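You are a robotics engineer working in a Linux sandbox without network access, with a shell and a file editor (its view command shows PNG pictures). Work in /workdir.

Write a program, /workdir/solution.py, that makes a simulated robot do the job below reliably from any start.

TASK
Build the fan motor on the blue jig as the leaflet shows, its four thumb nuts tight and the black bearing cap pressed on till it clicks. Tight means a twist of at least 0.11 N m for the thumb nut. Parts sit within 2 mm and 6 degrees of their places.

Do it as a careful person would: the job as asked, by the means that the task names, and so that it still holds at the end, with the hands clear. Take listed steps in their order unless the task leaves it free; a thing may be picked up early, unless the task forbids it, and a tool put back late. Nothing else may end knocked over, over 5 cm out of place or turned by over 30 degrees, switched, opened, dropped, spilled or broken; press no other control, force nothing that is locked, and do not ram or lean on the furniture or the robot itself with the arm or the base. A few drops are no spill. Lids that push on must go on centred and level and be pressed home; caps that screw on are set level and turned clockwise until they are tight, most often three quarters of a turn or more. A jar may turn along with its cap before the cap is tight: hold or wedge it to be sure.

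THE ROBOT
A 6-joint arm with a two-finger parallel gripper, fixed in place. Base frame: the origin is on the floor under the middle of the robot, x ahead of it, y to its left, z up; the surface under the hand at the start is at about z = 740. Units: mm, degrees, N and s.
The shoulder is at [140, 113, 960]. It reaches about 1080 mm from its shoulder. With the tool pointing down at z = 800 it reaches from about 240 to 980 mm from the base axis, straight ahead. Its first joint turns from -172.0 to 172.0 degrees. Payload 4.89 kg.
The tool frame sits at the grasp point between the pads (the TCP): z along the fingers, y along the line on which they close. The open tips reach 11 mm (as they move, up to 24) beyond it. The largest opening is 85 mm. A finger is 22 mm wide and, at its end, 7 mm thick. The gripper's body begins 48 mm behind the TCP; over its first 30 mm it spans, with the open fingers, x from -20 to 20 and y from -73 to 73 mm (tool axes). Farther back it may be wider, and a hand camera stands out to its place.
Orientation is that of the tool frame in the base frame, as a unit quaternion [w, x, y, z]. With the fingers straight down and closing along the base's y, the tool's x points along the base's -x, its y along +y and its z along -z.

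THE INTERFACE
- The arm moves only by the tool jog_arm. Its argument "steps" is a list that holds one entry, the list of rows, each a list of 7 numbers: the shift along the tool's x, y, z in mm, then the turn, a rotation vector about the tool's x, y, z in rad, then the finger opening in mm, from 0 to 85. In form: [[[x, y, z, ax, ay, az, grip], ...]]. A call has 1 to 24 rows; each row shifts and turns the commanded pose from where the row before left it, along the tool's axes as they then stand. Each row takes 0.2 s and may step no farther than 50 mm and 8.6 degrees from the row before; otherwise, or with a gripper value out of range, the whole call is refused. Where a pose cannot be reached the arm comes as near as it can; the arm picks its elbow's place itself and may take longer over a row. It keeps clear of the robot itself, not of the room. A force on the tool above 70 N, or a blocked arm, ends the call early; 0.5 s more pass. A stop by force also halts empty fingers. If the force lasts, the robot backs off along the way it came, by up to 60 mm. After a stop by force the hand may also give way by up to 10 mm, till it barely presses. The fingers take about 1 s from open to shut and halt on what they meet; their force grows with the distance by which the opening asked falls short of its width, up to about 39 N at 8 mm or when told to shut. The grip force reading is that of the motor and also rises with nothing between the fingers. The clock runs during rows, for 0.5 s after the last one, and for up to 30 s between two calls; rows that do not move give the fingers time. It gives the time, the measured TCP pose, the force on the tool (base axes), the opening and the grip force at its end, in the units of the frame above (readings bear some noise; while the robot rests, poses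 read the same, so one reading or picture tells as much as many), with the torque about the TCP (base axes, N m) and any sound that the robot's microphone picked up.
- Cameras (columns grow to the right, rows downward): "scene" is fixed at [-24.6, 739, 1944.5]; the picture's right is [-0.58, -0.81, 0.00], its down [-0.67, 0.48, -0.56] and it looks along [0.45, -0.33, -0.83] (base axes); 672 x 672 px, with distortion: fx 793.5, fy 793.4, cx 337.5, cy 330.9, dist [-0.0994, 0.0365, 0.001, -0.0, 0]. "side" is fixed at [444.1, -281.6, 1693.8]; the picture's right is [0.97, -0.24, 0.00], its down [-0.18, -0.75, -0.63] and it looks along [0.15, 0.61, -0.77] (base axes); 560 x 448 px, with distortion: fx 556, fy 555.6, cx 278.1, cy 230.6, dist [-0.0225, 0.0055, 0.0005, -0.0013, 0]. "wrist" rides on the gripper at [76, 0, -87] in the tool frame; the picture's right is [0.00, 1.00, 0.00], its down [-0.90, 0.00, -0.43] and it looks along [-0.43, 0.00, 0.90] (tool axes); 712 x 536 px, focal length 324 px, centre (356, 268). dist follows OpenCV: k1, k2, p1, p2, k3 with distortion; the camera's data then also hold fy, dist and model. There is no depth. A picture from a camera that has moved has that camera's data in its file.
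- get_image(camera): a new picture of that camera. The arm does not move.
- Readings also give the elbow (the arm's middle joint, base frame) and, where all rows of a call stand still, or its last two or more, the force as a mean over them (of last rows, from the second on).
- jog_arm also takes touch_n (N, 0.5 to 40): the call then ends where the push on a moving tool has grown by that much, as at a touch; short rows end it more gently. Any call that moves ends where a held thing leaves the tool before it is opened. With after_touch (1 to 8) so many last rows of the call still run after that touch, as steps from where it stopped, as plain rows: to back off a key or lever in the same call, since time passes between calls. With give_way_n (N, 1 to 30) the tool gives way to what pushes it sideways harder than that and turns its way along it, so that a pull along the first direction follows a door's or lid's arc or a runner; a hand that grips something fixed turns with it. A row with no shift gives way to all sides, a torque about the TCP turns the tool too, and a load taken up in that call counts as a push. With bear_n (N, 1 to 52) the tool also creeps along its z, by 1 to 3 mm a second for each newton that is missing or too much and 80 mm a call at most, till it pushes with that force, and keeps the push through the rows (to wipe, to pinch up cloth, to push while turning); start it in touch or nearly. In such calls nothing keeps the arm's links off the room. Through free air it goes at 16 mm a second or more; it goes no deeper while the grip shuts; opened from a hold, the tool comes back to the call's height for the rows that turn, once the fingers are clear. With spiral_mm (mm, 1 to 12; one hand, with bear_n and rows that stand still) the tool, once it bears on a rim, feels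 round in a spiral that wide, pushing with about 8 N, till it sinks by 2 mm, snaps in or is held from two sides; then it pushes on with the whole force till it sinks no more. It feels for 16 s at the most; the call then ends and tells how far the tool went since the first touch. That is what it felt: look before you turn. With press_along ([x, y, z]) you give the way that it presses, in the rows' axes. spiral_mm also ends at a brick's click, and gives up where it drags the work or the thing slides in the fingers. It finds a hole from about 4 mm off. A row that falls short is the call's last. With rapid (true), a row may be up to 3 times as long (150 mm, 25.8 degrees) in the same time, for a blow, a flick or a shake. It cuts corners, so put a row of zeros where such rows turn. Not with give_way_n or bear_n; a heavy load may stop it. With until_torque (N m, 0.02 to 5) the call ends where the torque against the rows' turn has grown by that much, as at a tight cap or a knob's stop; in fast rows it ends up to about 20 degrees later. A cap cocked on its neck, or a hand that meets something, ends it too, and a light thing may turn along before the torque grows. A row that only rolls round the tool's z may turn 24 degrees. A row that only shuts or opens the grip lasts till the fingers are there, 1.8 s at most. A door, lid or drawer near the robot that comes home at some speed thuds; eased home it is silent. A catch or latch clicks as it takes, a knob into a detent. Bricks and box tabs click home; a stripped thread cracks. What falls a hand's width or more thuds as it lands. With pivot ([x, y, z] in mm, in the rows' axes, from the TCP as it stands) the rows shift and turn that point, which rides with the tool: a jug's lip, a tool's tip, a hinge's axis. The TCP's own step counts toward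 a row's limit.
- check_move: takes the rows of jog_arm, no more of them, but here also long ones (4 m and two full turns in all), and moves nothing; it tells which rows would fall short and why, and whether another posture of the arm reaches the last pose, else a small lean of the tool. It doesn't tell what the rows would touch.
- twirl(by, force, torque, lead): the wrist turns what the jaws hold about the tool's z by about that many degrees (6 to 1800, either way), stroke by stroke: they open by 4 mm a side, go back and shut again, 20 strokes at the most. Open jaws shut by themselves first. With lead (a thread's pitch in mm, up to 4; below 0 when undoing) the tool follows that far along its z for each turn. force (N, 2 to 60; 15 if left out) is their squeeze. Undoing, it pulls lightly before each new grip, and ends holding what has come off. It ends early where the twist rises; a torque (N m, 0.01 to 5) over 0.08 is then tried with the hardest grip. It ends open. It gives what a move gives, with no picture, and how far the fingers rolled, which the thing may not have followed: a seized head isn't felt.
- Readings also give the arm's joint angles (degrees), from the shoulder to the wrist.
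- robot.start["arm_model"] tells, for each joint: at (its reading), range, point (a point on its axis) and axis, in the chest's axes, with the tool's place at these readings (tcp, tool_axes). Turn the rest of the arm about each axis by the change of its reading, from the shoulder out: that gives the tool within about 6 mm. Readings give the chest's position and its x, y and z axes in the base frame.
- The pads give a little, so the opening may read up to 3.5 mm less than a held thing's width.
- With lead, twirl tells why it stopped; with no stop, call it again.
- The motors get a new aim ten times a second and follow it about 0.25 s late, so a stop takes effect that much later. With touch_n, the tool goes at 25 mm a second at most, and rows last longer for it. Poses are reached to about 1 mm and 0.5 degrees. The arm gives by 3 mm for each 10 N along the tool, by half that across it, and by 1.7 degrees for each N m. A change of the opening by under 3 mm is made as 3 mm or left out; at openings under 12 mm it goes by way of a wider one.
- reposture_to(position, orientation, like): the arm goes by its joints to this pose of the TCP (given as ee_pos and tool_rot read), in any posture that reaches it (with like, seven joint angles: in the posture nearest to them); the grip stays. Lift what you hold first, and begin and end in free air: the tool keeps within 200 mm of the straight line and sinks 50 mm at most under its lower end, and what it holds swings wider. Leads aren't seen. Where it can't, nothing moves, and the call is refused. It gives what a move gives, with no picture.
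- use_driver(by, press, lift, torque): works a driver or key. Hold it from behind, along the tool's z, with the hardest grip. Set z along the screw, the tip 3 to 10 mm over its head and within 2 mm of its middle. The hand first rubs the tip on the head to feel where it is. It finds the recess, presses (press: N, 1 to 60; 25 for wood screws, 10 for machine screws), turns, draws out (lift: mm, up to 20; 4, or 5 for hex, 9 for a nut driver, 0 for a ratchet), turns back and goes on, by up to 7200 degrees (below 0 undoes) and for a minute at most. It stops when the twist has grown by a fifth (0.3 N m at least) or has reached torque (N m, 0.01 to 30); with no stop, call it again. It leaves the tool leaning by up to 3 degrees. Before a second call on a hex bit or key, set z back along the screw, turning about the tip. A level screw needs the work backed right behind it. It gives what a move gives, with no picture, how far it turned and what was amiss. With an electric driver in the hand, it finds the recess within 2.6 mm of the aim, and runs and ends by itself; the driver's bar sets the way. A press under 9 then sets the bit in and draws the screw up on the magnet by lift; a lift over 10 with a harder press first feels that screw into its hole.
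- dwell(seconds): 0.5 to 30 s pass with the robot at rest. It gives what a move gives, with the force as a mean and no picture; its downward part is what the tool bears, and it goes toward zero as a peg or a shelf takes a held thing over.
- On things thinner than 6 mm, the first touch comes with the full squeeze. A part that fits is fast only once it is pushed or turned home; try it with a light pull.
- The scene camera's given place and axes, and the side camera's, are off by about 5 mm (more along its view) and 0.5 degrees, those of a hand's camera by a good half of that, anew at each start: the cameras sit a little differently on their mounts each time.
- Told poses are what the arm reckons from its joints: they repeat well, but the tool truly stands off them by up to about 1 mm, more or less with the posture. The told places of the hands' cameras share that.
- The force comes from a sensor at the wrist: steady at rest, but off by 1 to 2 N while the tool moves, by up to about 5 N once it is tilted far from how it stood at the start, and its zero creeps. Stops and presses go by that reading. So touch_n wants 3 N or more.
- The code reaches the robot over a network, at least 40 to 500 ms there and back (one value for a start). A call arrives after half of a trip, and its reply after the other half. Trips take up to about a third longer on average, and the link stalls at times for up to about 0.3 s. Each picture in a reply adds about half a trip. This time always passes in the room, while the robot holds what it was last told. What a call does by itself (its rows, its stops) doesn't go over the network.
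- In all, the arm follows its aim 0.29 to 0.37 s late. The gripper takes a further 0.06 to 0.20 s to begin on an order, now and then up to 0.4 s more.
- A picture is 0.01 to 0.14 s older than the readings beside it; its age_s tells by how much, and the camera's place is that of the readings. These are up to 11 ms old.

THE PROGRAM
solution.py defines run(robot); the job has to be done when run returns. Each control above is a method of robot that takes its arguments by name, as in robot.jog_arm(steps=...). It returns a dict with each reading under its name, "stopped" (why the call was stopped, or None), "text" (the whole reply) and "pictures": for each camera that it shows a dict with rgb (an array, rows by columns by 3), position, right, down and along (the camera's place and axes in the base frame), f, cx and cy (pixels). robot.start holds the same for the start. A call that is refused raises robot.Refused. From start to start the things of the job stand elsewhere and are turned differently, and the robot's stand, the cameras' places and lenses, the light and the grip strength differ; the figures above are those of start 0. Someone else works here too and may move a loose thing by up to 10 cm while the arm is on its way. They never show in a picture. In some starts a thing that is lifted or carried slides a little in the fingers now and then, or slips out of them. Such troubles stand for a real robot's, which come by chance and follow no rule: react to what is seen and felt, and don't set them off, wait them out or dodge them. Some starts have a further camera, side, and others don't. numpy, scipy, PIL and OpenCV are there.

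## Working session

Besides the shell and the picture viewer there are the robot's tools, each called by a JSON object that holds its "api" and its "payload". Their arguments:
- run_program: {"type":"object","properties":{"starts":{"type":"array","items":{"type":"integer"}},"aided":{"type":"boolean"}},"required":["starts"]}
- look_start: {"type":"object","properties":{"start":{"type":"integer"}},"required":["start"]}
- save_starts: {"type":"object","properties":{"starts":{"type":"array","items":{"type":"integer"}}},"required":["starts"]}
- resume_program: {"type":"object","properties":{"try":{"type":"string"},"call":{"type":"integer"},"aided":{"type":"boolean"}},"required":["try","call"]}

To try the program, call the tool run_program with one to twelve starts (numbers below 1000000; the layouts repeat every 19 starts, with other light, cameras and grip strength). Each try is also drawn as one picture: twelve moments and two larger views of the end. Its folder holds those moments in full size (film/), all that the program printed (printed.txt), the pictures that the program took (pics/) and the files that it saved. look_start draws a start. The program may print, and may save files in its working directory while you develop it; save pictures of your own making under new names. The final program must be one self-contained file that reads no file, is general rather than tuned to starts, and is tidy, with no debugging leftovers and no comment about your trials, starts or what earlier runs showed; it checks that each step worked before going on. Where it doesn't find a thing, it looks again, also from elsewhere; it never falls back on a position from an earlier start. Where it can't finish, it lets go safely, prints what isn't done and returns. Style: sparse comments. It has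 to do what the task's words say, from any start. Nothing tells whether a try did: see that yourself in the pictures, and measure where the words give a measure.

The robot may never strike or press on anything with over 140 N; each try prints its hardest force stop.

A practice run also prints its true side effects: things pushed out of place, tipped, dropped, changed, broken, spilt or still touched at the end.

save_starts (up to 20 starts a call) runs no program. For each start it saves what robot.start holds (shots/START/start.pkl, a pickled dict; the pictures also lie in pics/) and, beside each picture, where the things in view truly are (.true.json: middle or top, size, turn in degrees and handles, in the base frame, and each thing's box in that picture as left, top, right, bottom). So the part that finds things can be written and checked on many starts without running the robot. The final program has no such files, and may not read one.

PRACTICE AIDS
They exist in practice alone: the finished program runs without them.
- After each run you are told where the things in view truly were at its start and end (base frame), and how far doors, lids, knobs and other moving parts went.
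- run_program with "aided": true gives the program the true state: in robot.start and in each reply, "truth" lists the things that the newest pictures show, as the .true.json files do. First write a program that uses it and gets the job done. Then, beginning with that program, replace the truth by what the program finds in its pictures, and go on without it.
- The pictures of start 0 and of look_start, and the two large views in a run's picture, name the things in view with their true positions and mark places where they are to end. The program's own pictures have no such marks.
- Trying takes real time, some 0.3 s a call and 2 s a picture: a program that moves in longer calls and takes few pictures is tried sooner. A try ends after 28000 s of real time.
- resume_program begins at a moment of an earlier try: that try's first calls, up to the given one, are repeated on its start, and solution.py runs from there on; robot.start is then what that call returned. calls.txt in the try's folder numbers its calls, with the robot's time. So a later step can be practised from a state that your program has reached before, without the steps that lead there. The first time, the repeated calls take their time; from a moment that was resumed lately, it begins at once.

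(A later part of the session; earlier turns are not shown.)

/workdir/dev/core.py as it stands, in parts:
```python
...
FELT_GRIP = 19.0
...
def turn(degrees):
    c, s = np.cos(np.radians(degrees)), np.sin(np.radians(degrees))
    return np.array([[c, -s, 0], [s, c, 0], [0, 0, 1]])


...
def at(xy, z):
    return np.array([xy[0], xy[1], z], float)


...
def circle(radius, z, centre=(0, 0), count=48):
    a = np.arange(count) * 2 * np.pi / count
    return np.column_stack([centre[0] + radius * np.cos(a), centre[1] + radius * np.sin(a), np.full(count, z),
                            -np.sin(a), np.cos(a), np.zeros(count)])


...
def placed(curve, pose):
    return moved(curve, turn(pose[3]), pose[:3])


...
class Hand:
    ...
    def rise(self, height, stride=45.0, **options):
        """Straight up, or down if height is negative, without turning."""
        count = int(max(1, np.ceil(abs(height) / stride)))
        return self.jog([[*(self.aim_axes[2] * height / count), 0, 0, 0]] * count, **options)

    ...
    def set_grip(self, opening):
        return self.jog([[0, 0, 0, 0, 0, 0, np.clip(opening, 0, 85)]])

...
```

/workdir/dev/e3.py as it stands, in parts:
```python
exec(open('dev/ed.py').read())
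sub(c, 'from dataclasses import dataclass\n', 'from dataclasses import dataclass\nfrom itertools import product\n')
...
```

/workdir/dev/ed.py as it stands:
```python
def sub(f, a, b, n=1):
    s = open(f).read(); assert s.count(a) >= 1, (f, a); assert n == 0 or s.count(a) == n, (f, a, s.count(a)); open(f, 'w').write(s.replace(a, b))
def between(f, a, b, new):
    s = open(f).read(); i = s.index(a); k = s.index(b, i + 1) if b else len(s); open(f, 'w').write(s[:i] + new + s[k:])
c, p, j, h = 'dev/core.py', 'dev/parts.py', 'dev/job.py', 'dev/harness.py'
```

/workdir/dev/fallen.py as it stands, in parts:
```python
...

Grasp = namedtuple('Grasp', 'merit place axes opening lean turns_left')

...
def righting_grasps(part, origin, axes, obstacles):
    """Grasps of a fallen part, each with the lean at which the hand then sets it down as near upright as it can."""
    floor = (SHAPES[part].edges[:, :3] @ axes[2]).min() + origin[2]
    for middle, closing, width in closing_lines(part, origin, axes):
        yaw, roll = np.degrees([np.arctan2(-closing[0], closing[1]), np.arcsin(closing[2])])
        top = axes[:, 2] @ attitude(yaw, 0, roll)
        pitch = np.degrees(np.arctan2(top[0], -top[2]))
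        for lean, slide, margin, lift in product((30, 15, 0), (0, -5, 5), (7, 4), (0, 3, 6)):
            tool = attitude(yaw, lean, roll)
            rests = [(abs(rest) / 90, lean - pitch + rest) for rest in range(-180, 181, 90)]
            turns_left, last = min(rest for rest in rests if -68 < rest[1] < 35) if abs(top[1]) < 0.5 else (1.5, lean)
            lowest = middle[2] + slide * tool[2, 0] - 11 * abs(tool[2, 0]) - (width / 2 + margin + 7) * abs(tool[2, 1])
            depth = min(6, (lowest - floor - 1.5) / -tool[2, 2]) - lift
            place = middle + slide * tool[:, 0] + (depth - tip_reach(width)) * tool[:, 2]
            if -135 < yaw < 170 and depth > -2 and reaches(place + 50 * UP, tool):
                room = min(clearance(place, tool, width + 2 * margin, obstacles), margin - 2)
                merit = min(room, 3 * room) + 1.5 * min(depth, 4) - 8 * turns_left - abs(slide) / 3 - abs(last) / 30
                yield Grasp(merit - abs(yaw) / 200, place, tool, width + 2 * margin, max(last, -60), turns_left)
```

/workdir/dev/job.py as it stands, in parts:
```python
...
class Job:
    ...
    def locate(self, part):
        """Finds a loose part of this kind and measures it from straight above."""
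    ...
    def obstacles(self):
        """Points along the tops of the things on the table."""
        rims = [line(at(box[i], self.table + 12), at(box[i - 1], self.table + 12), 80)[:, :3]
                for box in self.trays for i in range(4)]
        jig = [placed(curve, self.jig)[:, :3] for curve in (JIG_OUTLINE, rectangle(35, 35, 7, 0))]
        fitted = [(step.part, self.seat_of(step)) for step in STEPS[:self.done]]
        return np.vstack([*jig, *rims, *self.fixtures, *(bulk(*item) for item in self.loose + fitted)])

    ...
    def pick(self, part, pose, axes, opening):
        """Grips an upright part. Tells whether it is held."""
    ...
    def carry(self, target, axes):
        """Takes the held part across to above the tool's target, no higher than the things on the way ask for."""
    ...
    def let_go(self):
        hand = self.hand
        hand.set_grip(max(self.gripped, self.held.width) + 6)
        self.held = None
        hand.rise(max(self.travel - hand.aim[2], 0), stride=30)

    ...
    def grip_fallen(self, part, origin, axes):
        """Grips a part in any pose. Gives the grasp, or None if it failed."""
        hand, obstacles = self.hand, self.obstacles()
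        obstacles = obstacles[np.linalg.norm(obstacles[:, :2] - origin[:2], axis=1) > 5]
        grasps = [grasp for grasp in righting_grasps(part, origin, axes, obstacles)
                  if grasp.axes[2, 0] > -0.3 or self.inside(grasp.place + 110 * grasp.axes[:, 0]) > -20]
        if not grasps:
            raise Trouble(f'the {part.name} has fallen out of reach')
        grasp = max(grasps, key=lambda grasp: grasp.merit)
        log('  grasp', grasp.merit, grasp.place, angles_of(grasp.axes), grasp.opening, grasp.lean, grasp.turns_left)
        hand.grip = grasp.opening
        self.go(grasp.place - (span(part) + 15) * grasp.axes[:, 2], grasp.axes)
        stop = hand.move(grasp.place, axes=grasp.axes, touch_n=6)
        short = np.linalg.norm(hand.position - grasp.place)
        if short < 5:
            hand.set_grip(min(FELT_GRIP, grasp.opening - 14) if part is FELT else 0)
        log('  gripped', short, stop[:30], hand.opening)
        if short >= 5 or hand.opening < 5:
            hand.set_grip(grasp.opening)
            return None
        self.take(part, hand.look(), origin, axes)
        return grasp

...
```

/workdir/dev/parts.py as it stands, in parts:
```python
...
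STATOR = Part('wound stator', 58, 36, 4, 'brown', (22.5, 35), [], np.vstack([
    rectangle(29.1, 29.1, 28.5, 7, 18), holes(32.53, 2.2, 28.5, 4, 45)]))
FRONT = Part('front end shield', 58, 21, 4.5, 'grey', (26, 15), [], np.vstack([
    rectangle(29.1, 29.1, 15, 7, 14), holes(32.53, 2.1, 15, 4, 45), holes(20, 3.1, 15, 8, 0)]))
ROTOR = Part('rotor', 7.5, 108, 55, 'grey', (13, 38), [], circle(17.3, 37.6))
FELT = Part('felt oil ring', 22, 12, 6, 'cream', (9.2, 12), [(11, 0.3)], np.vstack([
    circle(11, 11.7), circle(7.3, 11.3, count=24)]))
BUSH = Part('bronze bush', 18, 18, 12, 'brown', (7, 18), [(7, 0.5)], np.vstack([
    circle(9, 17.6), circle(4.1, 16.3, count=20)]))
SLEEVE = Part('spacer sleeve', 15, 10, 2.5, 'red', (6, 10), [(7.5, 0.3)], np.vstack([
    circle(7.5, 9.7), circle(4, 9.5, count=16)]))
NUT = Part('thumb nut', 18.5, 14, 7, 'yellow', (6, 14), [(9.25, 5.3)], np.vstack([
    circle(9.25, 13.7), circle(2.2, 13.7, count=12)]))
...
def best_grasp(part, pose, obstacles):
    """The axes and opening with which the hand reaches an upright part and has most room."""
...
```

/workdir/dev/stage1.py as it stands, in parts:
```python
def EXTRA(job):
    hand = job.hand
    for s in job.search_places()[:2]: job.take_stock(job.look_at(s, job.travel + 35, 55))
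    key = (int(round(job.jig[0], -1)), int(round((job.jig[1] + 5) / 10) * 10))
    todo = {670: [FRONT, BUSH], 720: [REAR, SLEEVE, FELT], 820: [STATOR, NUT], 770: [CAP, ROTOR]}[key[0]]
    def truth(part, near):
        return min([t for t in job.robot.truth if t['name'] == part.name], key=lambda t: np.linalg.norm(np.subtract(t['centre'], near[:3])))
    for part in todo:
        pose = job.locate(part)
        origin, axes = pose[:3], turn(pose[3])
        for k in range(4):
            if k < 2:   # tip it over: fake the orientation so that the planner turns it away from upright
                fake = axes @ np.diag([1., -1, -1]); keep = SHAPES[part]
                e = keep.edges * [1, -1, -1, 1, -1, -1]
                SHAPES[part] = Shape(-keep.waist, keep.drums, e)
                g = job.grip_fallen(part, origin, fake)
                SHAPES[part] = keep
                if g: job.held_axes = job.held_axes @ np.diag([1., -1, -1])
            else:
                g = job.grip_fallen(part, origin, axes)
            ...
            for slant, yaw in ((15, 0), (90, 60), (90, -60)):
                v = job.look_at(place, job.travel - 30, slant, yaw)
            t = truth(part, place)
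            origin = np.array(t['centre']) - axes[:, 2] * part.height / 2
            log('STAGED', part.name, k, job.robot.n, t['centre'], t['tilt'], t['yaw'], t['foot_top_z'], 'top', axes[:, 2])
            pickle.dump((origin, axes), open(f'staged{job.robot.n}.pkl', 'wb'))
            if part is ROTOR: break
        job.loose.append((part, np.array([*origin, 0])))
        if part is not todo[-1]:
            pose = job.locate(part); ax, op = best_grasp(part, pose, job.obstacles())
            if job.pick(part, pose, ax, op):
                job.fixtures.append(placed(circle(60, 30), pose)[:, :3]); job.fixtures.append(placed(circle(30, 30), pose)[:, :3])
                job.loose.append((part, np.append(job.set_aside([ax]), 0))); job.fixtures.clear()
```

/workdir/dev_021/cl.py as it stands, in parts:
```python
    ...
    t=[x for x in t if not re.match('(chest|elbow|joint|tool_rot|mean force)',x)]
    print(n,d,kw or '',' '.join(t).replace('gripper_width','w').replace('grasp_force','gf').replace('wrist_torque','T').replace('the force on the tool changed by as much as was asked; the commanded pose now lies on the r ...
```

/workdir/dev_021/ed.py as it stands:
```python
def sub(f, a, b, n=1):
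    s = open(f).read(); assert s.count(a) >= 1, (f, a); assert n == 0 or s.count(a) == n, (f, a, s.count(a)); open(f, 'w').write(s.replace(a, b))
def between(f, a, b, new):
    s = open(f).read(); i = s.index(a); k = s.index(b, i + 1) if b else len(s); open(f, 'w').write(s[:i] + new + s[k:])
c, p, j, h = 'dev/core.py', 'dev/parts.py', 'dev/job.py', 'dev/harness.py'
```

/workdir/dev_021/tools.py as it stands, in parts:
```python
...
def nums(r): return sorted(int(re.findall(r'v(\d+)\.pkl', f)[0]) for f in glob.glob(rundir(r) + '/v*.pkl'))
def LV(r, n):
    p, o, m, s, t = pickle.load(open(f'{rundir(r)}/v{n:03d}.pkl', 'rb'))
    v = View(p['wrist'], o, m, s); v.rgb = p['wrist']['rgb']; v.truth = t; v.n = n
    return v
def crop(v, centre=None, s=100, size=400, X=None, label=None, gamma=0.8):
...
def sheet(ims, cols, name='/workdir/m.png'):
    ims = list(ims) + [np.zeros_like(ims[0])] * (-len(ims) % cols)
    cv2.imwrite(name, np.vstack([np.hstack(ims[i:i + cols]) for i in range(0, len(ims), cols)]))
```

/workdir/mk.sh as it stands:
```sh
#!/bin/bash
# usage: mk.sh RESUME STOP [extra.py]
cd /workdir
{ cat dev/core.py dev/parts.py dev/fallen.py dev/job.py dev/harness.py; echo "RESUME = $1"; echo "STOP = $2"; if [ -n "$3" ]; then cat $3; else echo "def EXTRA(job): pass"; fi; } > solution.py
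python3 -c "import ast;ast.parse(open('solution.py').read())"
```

```bash
cd /workdir; cat > dev/e4.py <<'E'
exec(open('dev/ed.py').read())
s = 'dev/stage1.py'
between(s, "    key = ", "    def truth", '''    key = [t for t in job.robot.start['truth'] if t['name'] == 'motor jig'][0]['centre'][0]
    todo = {670: [FRONT, SLEEVE], 720: [BUSH, ROTOR], 620: [STATOR], 770: [NUT]}[key]
''')
sub(s, "        origin, axes = pose[:3], turn(pose[3])\n", "        origin, axes = pose[:3], turn(pose[3])\n        if part is ROTOR: job.fixtures.append(placed(circle(17, 18), pose)[:, :3] + [0, 0, 0])\n")
sub(s, "                job.fixtures.append(placed(circle(60, 30), pose)[:, :3]); job.fixtures.append(placed(circle(30, 30), pose)[:, :3])\n", "")
between(s, "        if part is not todo[-1]:", None, "        if part is not todo[-1]:\n            pose = job.locate(part); ax, op = best_grasp(part, pose, job.obstacles())\n            if job.pick(part, pose, ax, op):\n                job.carry(at(job.jig, job.hand.aim[2] + 30), ax); job.hand.rise(-60, touch_n=5); job.let_go(); job.loose.append((part, job.jig.copy()))\n")
sub('dev/fallen.py', "(0, -5, 5), (7, 4), (0, 3, 6)", "(0, -5, 5), (12, 7, 4), (0, 3, 6)")
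sub('dev/fallen.py', "merit = min(room, 3 * room) + ", "merit = min(room / 2, 3 * room) + ")
sub('dev/fallen.py', "if -135 < yaw < 170 and depth", "if -135 < yaw < 170 and width + 2 * margin <= 85 and depth")
sub(j, "hand.set_grip(min(FELT_GRIP, grasp.opening - 14) if part is FELT else 0)", "hand.set_grip(grasp.width - 3 if part is FELT else 0)")
sub('dev/fallen.py', "'merit place axes opening lean turns_left'", "'merit place axes width opening lean turns_left'")
sub('dev/fallen.py', "place, tool, width + 2 * margin, max", "place, tool, width, width + 2 * margin, max")
E
python3 dev/e4.py; ./mk.sh None 0 dev/stage1.py
```

```text
(no output)
```

{"api": "run_program", "payload": {"starts": [2,6,17,9], "aided": true}}

```text
start 2: the program ran to its end; ended at 221 s after 117 calls; force stops 0; side effects: none; picture: runs/024_start2/film.png
truly, at the start (base frame, mm): motor jig middle [670.0, 265.0, 752.0], turned -90.0 degrees; rear end shield middle [585.0, 451.0, 776.0], turned -84.0 degrees; wound stator middle [693.0, 462.0, 762.0], turned -84.0 degrees; rotor middle [706.0, 20.0, 798.0], turned -90.0 degrees; spacer sleeve middle [706.0, 82.0, 749.0], turned -90.0 degrees; front end shield middle [683.0, 558.0, 754.0], turned -84.0 degrees; felt oil ring middle [551.0, 568.0, 750.0], turned -84.0 degrees; bronze bush middle [640.0, 82.0, 753.0], turned -90.0 degrees; felt oil ring middle [600.0, 525.0, 750.0], turned -84.0 degrees; bronze bush middle [640.0, 20.0, 753.0], turned -90.0 degrees; bearing cap middle [706.0, -42.0, 754.0], turned -90.0 degrees; thumb nut middle [574.0, 82.0, 751.0], turned -90.0 degrees; thumb nut middle [574.0, 20.0, 751.0], turned -90.0 degrees; thumb nut middle [574.0, -42.0, 751.0], turned -90.0 degrees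; thumb nut middle [640.0, -42.0, 751.0], turned -90.0 degrees; rotor tray middle [640.0, 20.0, 751.0], turned -90.0 degrees
truly, at the end (base frame, mm): 
FAIL 0 ValueError('min() iterable argument is empty')

start 6: the program ran to its end; ended at 195 s after 108 calls; force stops 0; side effects: none; picture: runs/024_start6/film.png
truly, at the start (base frame, mm): motor jig middle [720.0, 215.0, 752.0], turned -90.0 degrees; rear end shield middle [632.0, 410.0, 776.0], turned -93.0 degrees; wound stator middle [739.0, 404.0, 762.0], turned -93.0 degrees; rotor middle [756.0, -49.0, 798.0], turned -89.0 degrees; spacer sleeve middle [755.0, 13.0, 749.0], turned -89.0 degrees; front end shield middle [745.0, 500.0, 754.0], turned -93.0 degrees; felt oil ring middle [617.0, 531.0, 750.0], turned -93.0 degrees; bronze bush middle [689.0, 12.0, 753.0], turned -89.0 degrees; felt oil ring middle [658.0, 481.0, 750.0], turned -93.0 degrees; bronze bush middle [690.0, -50.0, 753.0], turned -89.0 degrees; bearing cap middle [757.0, -111.0, 754.0], turned -89.0 degrees; thumb nut middle [623.0, 11.0, 751.0], turned -89.0 degrees; thumb nut middle [624.0, -51.0, 751.0], turned -89.0 degrees; thumb nut middle [625.0, -113.0, 751.0], turned -89.0 degrees; thumb nut middle [691.0, -112.0, 751.0], turned -89.0 degrees; rotor tray middle [690.0, -50.0, 751.0], turned -89.0 degrees
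truly, at the end (base frame, mm): motor jig middle [720.0, 215.0, 752.0], turned -90.0 degrees; rear end shield middle [632.0, 410.0, 776.0], turned -93.0 degrees; wound stator middle [739.0, 404.0, 762.0], turned -93.0 degrees; rotor middle [697.0, 10.0, 761.0], turned 1.0 degrees; spacer sleeve middle [755.0, 13.0, 749.0], turned -89.0 degrees; front end shield middle [745.0, 500.0, 754.0], turned -93.0 degrees; felt oil ring middle [617.0, 531.0, 750.0], turned -93.0 degrees; bronze bush middle [680.0, 4.0, 753.0], turned -97.0 degrees; felt oil ring middle [658.0, 481.0, 750.0], turned -93.0 degrees; bronze bush middle [690.0, -50.0, 753.0], turned -89.0 degrees; bearing cap middle [757.0, -111.0, 754.0], turned -89.0 degrees; thumb nut middle [623.0, 11.0, 751.0], turned -89.0 degrees; thumb nut middle [624.0, -51.0, 751.0], turned -89.0 degrees; thumb nut middle [625.0, -113.0, 751.0], turned -89.0 degrees; thumb nut middle [691.0, -112.0, 751.0], turned -89.0 degrees; rotor tray middle [690.0, -50.0, 751.0], turned -89.0 degrees
OK 0

start 17: the program ran to its end; ended at 172 s after 84 calls; force stops 0; side effects: none; picture: runs/024_start17/film.png
truly, at the start (base frame, mm): motor jig middle [620.0, 215.0, 752.0], turned -90.0 degrees; rear end shield middle [520.0, 431.0, 776.0], turned -95.0 degrees; wound stator middle [627.0, 422.0, 762.0], turned -95.0 degrees; rotor middle [656.0, -30.0, 798.0], turned -90.0 degrees; spacer sleeve middle [656.0, 32.0, 749.0], turned -90.0 degrees; front end shield middle [636.0, 517.0, 754.0], turned -95.0 degrees; felt oil ring middle [509.0, 553.0, 750.0], turned -95.0 degrees; bronze bush middle [590.0, 32.0, 753.0], turned -90.0 degrees; felt oil ring middle [548.0, 501.0, 750.0], turned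 -95.0 degrees; bronze bush middle [590.0, -30.0, 753.0], turned -90.0 degrees; bearing cap middle [656.0, -92.0, 754.0], turned -90.0 degrees; thumb nut middle [524.0, 32.0, 751.0], turned -90.0 degrees; thumb nut middle [524.0, -30.0, 751.0], turned -90.0 degrees; thumb nut middle [524.0, -92.0, 751.0], turned -90.0 degrees; thumb nut middle [590.0, -92.0, 751.0], turned -90.0 degrees; motor casting tray middle [578.0, 474.0, 746.0], turned -95.0 degrees
truly, at the end (base frame, mm): motor jig middle [620.0, 215.0, 752.0], turned -90.0 degrees; rear end shield middle [520.0, 431.0, 776.0], turned -95.0 degrees; wound stator middle [632.0, 431.0, 762.0], turned -90.0 degrees; rotor middle [656.0, -30.0, 798.0], turned -90.0 degrees; spacer sleeve middle [656.0, 32.0, 749.0], turned -90.0 degrees; front end shield middle [636.0, 517.0, 754.0], turned -95.0 degrees; felt oil ring middle [509.0, 553.0, 750.0], turned -95.0 degrees; bronze bush middle [590.0, 32.0, 753.0], turned -90.0 degrees; felt oil ring middle [548.0, 501.0, 750.0], turned -95.0 degrees; bronze bush middle [590.0, -30.0, 753.0], turned -90.0 degrees; bearing cap middle [656.0, -92.0, 754.0], turned -90.0 degrees; thumb nut middle [524.0, 32.0, 751.0], turned -90.0 degrees; thumb nut middle [524.0, -30.0, 751.0], turned -90.0 degrees; thumb nut middle [524.0, -92.0, 751.0], turned -90.0 degrees; thumb nut middle [590.0, -92.0, 751.0], turned -90.0 degrees; motor casting tray middle [578.0, 474.0, 746.0], turned -95.0 degrees
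OK 0

start 9: the program ran to its end; ended at 108 s after 53 calls; force stops 0; side effects: mo nut0 is still touched; picture: runs/024_start9/film.png
truly, at the start (base frame, mm): motor jig middle [770.0, 165.0, 752.0], turned -90.0 degrees; rear end shield middle [688.0, 348.0, 776.0], turned -88.0 degrees; wound stator middle [796.0, 352.0, 762.0], turned -88.0 degrees; rotor middle [806.0, -80.0, 798.0], turned -90.0 degrees; spacer sleeve middle [806.0, -18.0, 749.0], turned -90.0 degrees; front end shield middle [793.0, 448.0, 754.0], turned -88.0 degrees; felt oil ring middle [662.0, 467.0, 750.0], turned -88.0 degrees; bronze bush middle [740.0, -18.0, 753.0], turned -90.0 degrees; felt oil ring middle [708.0, 421.0, 750.0], turned -88.0 degrees; bronze bush middle [740.0, -80.0, 753.0], turned -90.0 degrees; bearing cap middle [806.0, -142.0, 754.0], turned -90.0 degrees; thumb nut middle [674.0, -18.0, 751.0], turned -90.0 degrees; thumb nut middle [674.0, -80.0, 751.0], turned -90.0 degrees; thumb nut middle [674.0, -142.0, 751.0], turned -90.0 degrees; thumb nut middle [740.0, -142.0, 751.0], turned -90.0 degrees
truly, at the end (base frame, mm): motor jig middle [770.0, 165.0, 752.0], turned -90.0 degrees; rear end shield middle [688.0, 348.0, 776.0], turned -88.0 degrees; wound stator middle [796.0, 352.0, 762.0], turned -88.0 degrees; rotor middle [806.0, -80.0, 798.0], turned -90.0 degrees; spacer sleeve middle [806.0, -18.0, 749.0], turned -90.0 degrees; front end shield middle [793.0, 448.0, 754.0], turned -88.0 degrees; felt oil ring middle [662.0, 467.0, 750.0], turned -88.0 degrees; bronze bush middle [740.0, -18.0, 753.0], turned -90.0 degrees; felt oil ring middle [708.0, 421.0, 750.0], turned -88.0 degrees; bronze bush middle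 [740.0, -80.0, 753.0], turned -90.0 degrees; bearing cap middle [806.0, -142.0, 754.0], turned -90.0 degrees; thumb nut middle [708.0, -61.0, 751.0], turned -41.0 degrees; thumb nut middle [674.0, -80.0, 751.0], turned -90.0 degrees; thumb nut middle [674.0, -142.0, 751.0], turned -90.0 degrees; thumb nut middle [740.0, -142.0, 751.0], turned -90.0 degrees; rotor tray middle [740.0, -80.0, 751.0], turned -90.0 degrees
OK 0
```

```bash
cd /workdir; grep -h -E "STAGED|FAILED|stop|Error" runs/024_start*/log.txt | grep -v "set down" | cut -c1-130
```

```text
<31><33><35>STAGED wound stator 0 35 [632.0, 432.0, 773.0] 90 -14.0 [744.0, 802.0] top [-0. -1.  0.]
<47><49><51>STAGED wound stator 1 51 [632.0, 432.0, 762.0] 180 -90.0 [744.0, 780.0] top [ 0. -0. -1.]
<64><66><68>STAGED wound stator 2 68 [631.0, 431.0, 773.0] 90 -157.0 [744.0, 802.0] top [-0.  1.  0.]
<80><82><84>STAGED wound stator 3 84 [632.0, 431.0, 762.0] 0 -90.0 [744.0, 780.0] top [0. 0. 1.]
<30><32><34>STAGED front end shield 0 34 [580.0, 241.0, 769.0] 90 180.0 [740.0, 798.0] top [-0. -1. -0.]
<46><48><50>STAGED front end shield 1 50 [581.0, 232.0, 750.0] 180 -180.0 [740.0, 761.0] top [-0. -0. -1.]
<63><65><67>STAGED front end shield 2 67 [581.0, 235.0, 769.0] 90 0.0 [740.0, 798.0] top [0. 1. 0.]
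<79><81><83>STAGED front end shield 3 83 [580.0, 233.0, 750.0] 0 0.0 [740.0, 761.0] top [ 0. -0.  1.]
ValueError: min() iterable argument is empty
<30><32><34>STAGED bronze bush 0 34 [671.0, -3.0, 752.0] 80 0.0 [742.0, 763.0] top [-0.  1. -0.]
<46><48><50>STAGED bronze bush 1 50 [673.0, 2.0, 753.0] 180 -5.0 [744.0, 762.0] top [ 0. -0. -1.]
<62><64><66>STAGED bronze bush 2 66 [684.0, -1.0, 753.0] 180 -125.0 [744.0, 762.0] top [-0.  0. -1.]
<78><80><82>STAGED bronze bush 3 82 [684.0, -2.0, 753.0] 180 -95.0 [744.0, 762.0] top [-0. -0. -1.]
<104><106><108>STAGED rotor 0 108 [697.0, 10.0, 761.0] 90 1.0 [741.0, 781.0] top [0. 1. 0.]
<30><32><34>STAGED thumb nut 0 34 [684.0, -42.0, 753.0] 90 -1.0 [740.0, 766.0] top [0. 1. 0.]
<46><48><50>STAGED thumb nut 1 50 [687.0, -39.0, 751.0] 180 -34.0 [744.0, 758.0] top [-0.  0. -1.]
  gripped 10.49 stopped in row 1: the force on 42.8
FAILED GRIP
```

```bash
cd /workdir; f() { grep -h -E "grasp|gripped|set down|free|stock" $1 | sed 's/stopped in row//; s/the force on the tool//; s/array//; s/np.float64//' | cut -c1-140; }; f runs/024_start6/log.txt | sed -n '7,18p'; echo; f runs/024_start9/log.txt | tail -7; echo; f runs/024_start2/log.txt | tail -4
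cat > dev/x7.py <<'E'
exec(open('dev/tools.py').read())
ims = []
ns = [n for n in nums('024s6') if 50 <= n <= 62]; print(ns)
for n in ns[:4]: ims.append(crop(LV('024s6', n), [675, 0, 752] if n in (50, 62) else None, 70, 300))
ns = nums('024s2')[-6:]; print(ns)
for n in ns[:4]:
    try: ims.append(crop(LV('024s2', n), (356, 268), 268, 300))
    except KeyError: pass
sheet(ims, 4)
E
python3 dev/x7.py
```

```text
  grasp 6.85 [671.    -4.21 771.02] [90.05 30.    0.  ] 42 -59.98 0.0
  gripped 0.51  18.0
<38>  free place ((11.56191385587604), ([671.97,  -1.47, 743.9 ]))
<40>  set down [671.97  -1.47 743.9 ] [ 90.   -59.98   0.  ] [ 0.97 -0.04 -0.07]  1:   [true [673.0, -1.0] foot -3.6 yaw -2.0 tilt 169]
  grasp -5.88 [673.01   2.   769.77] [30. -0.  0.] 42 -0.04 2.0
  gripped 0.53  18.0
<54>  free place ((16.77500349534023), ([683.97,  -1.47, 743.9 ]))
<56>  set down [683.97  -1.47 743.9 ] [-90.    -0.04   0.  ] [-0.03 -0.03  0.09]  1:   [true [684.0, -1.0] foot -13.6 yaw -125.0 tilt 180]
  grasp -6.02 [684.    -0.99 769.76] [60. -0.  0.] 42 -0.1 2.0
  gripped 0.29  18.0
<70>  free place ((16.993736550217395), ([683.97,  -1.47, 743.9 ]))
<72>  set down [683.97  -1.47 743.9 ] [90.  -0.1  0. ] [-0.02  0.   -0.17]  1:   [true [684.0, -2.0] foot -13.6 yaw -95.0 tilt 180]

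<24>  set down [686.65 -40.4  744.03] [ 90. -60.  -0.] [-0.74 -0.53  0.22]  1:   [true [686.0, -42.0] foot -10.7 yaw 0.0 tilt 90]
  grasp 6.88 [684.   -45.06 771.76] [89.94 30.    0.  ] 42.5 -60 0.0
  gripped 0.27  18.7
<38>  free place ((15.604078086801422), ([686.65, -40.4 , 744.03]))
<40>  set down [686.65 -40.4  744.03] [ 90. -60.  -0.] [ 0.53 -0.35  0.32]  1:   [true [687.0, -40.0] foot -0.7 yaw -34.0 tilt 179]
  grasp -5.86 [686.99 -39.   769.73] [30. -0.  0.] 42.5 0.1 2.0
  gripped 10.49  1: the force on 42.8

  grasp -5.95 [699.15  85.87 771.6 ] [-30.  30.   0.] 39 -60.0 1.0
  gripped 0.63  15.2
<101>  free place ((10.466939300066292), ([579.84, 231.62, 739.47]))
<103>  set down [579.84 231.62 739.47] [-90. -60.   0.] [ 0.17 -0.1   0.31]  1:   [true [581.0, 231.0] foot -13.2 yaw 178.0 tilt 90]
[50, 54, 56, 62]
[111, 113, 114, 115, 116, 117]
```

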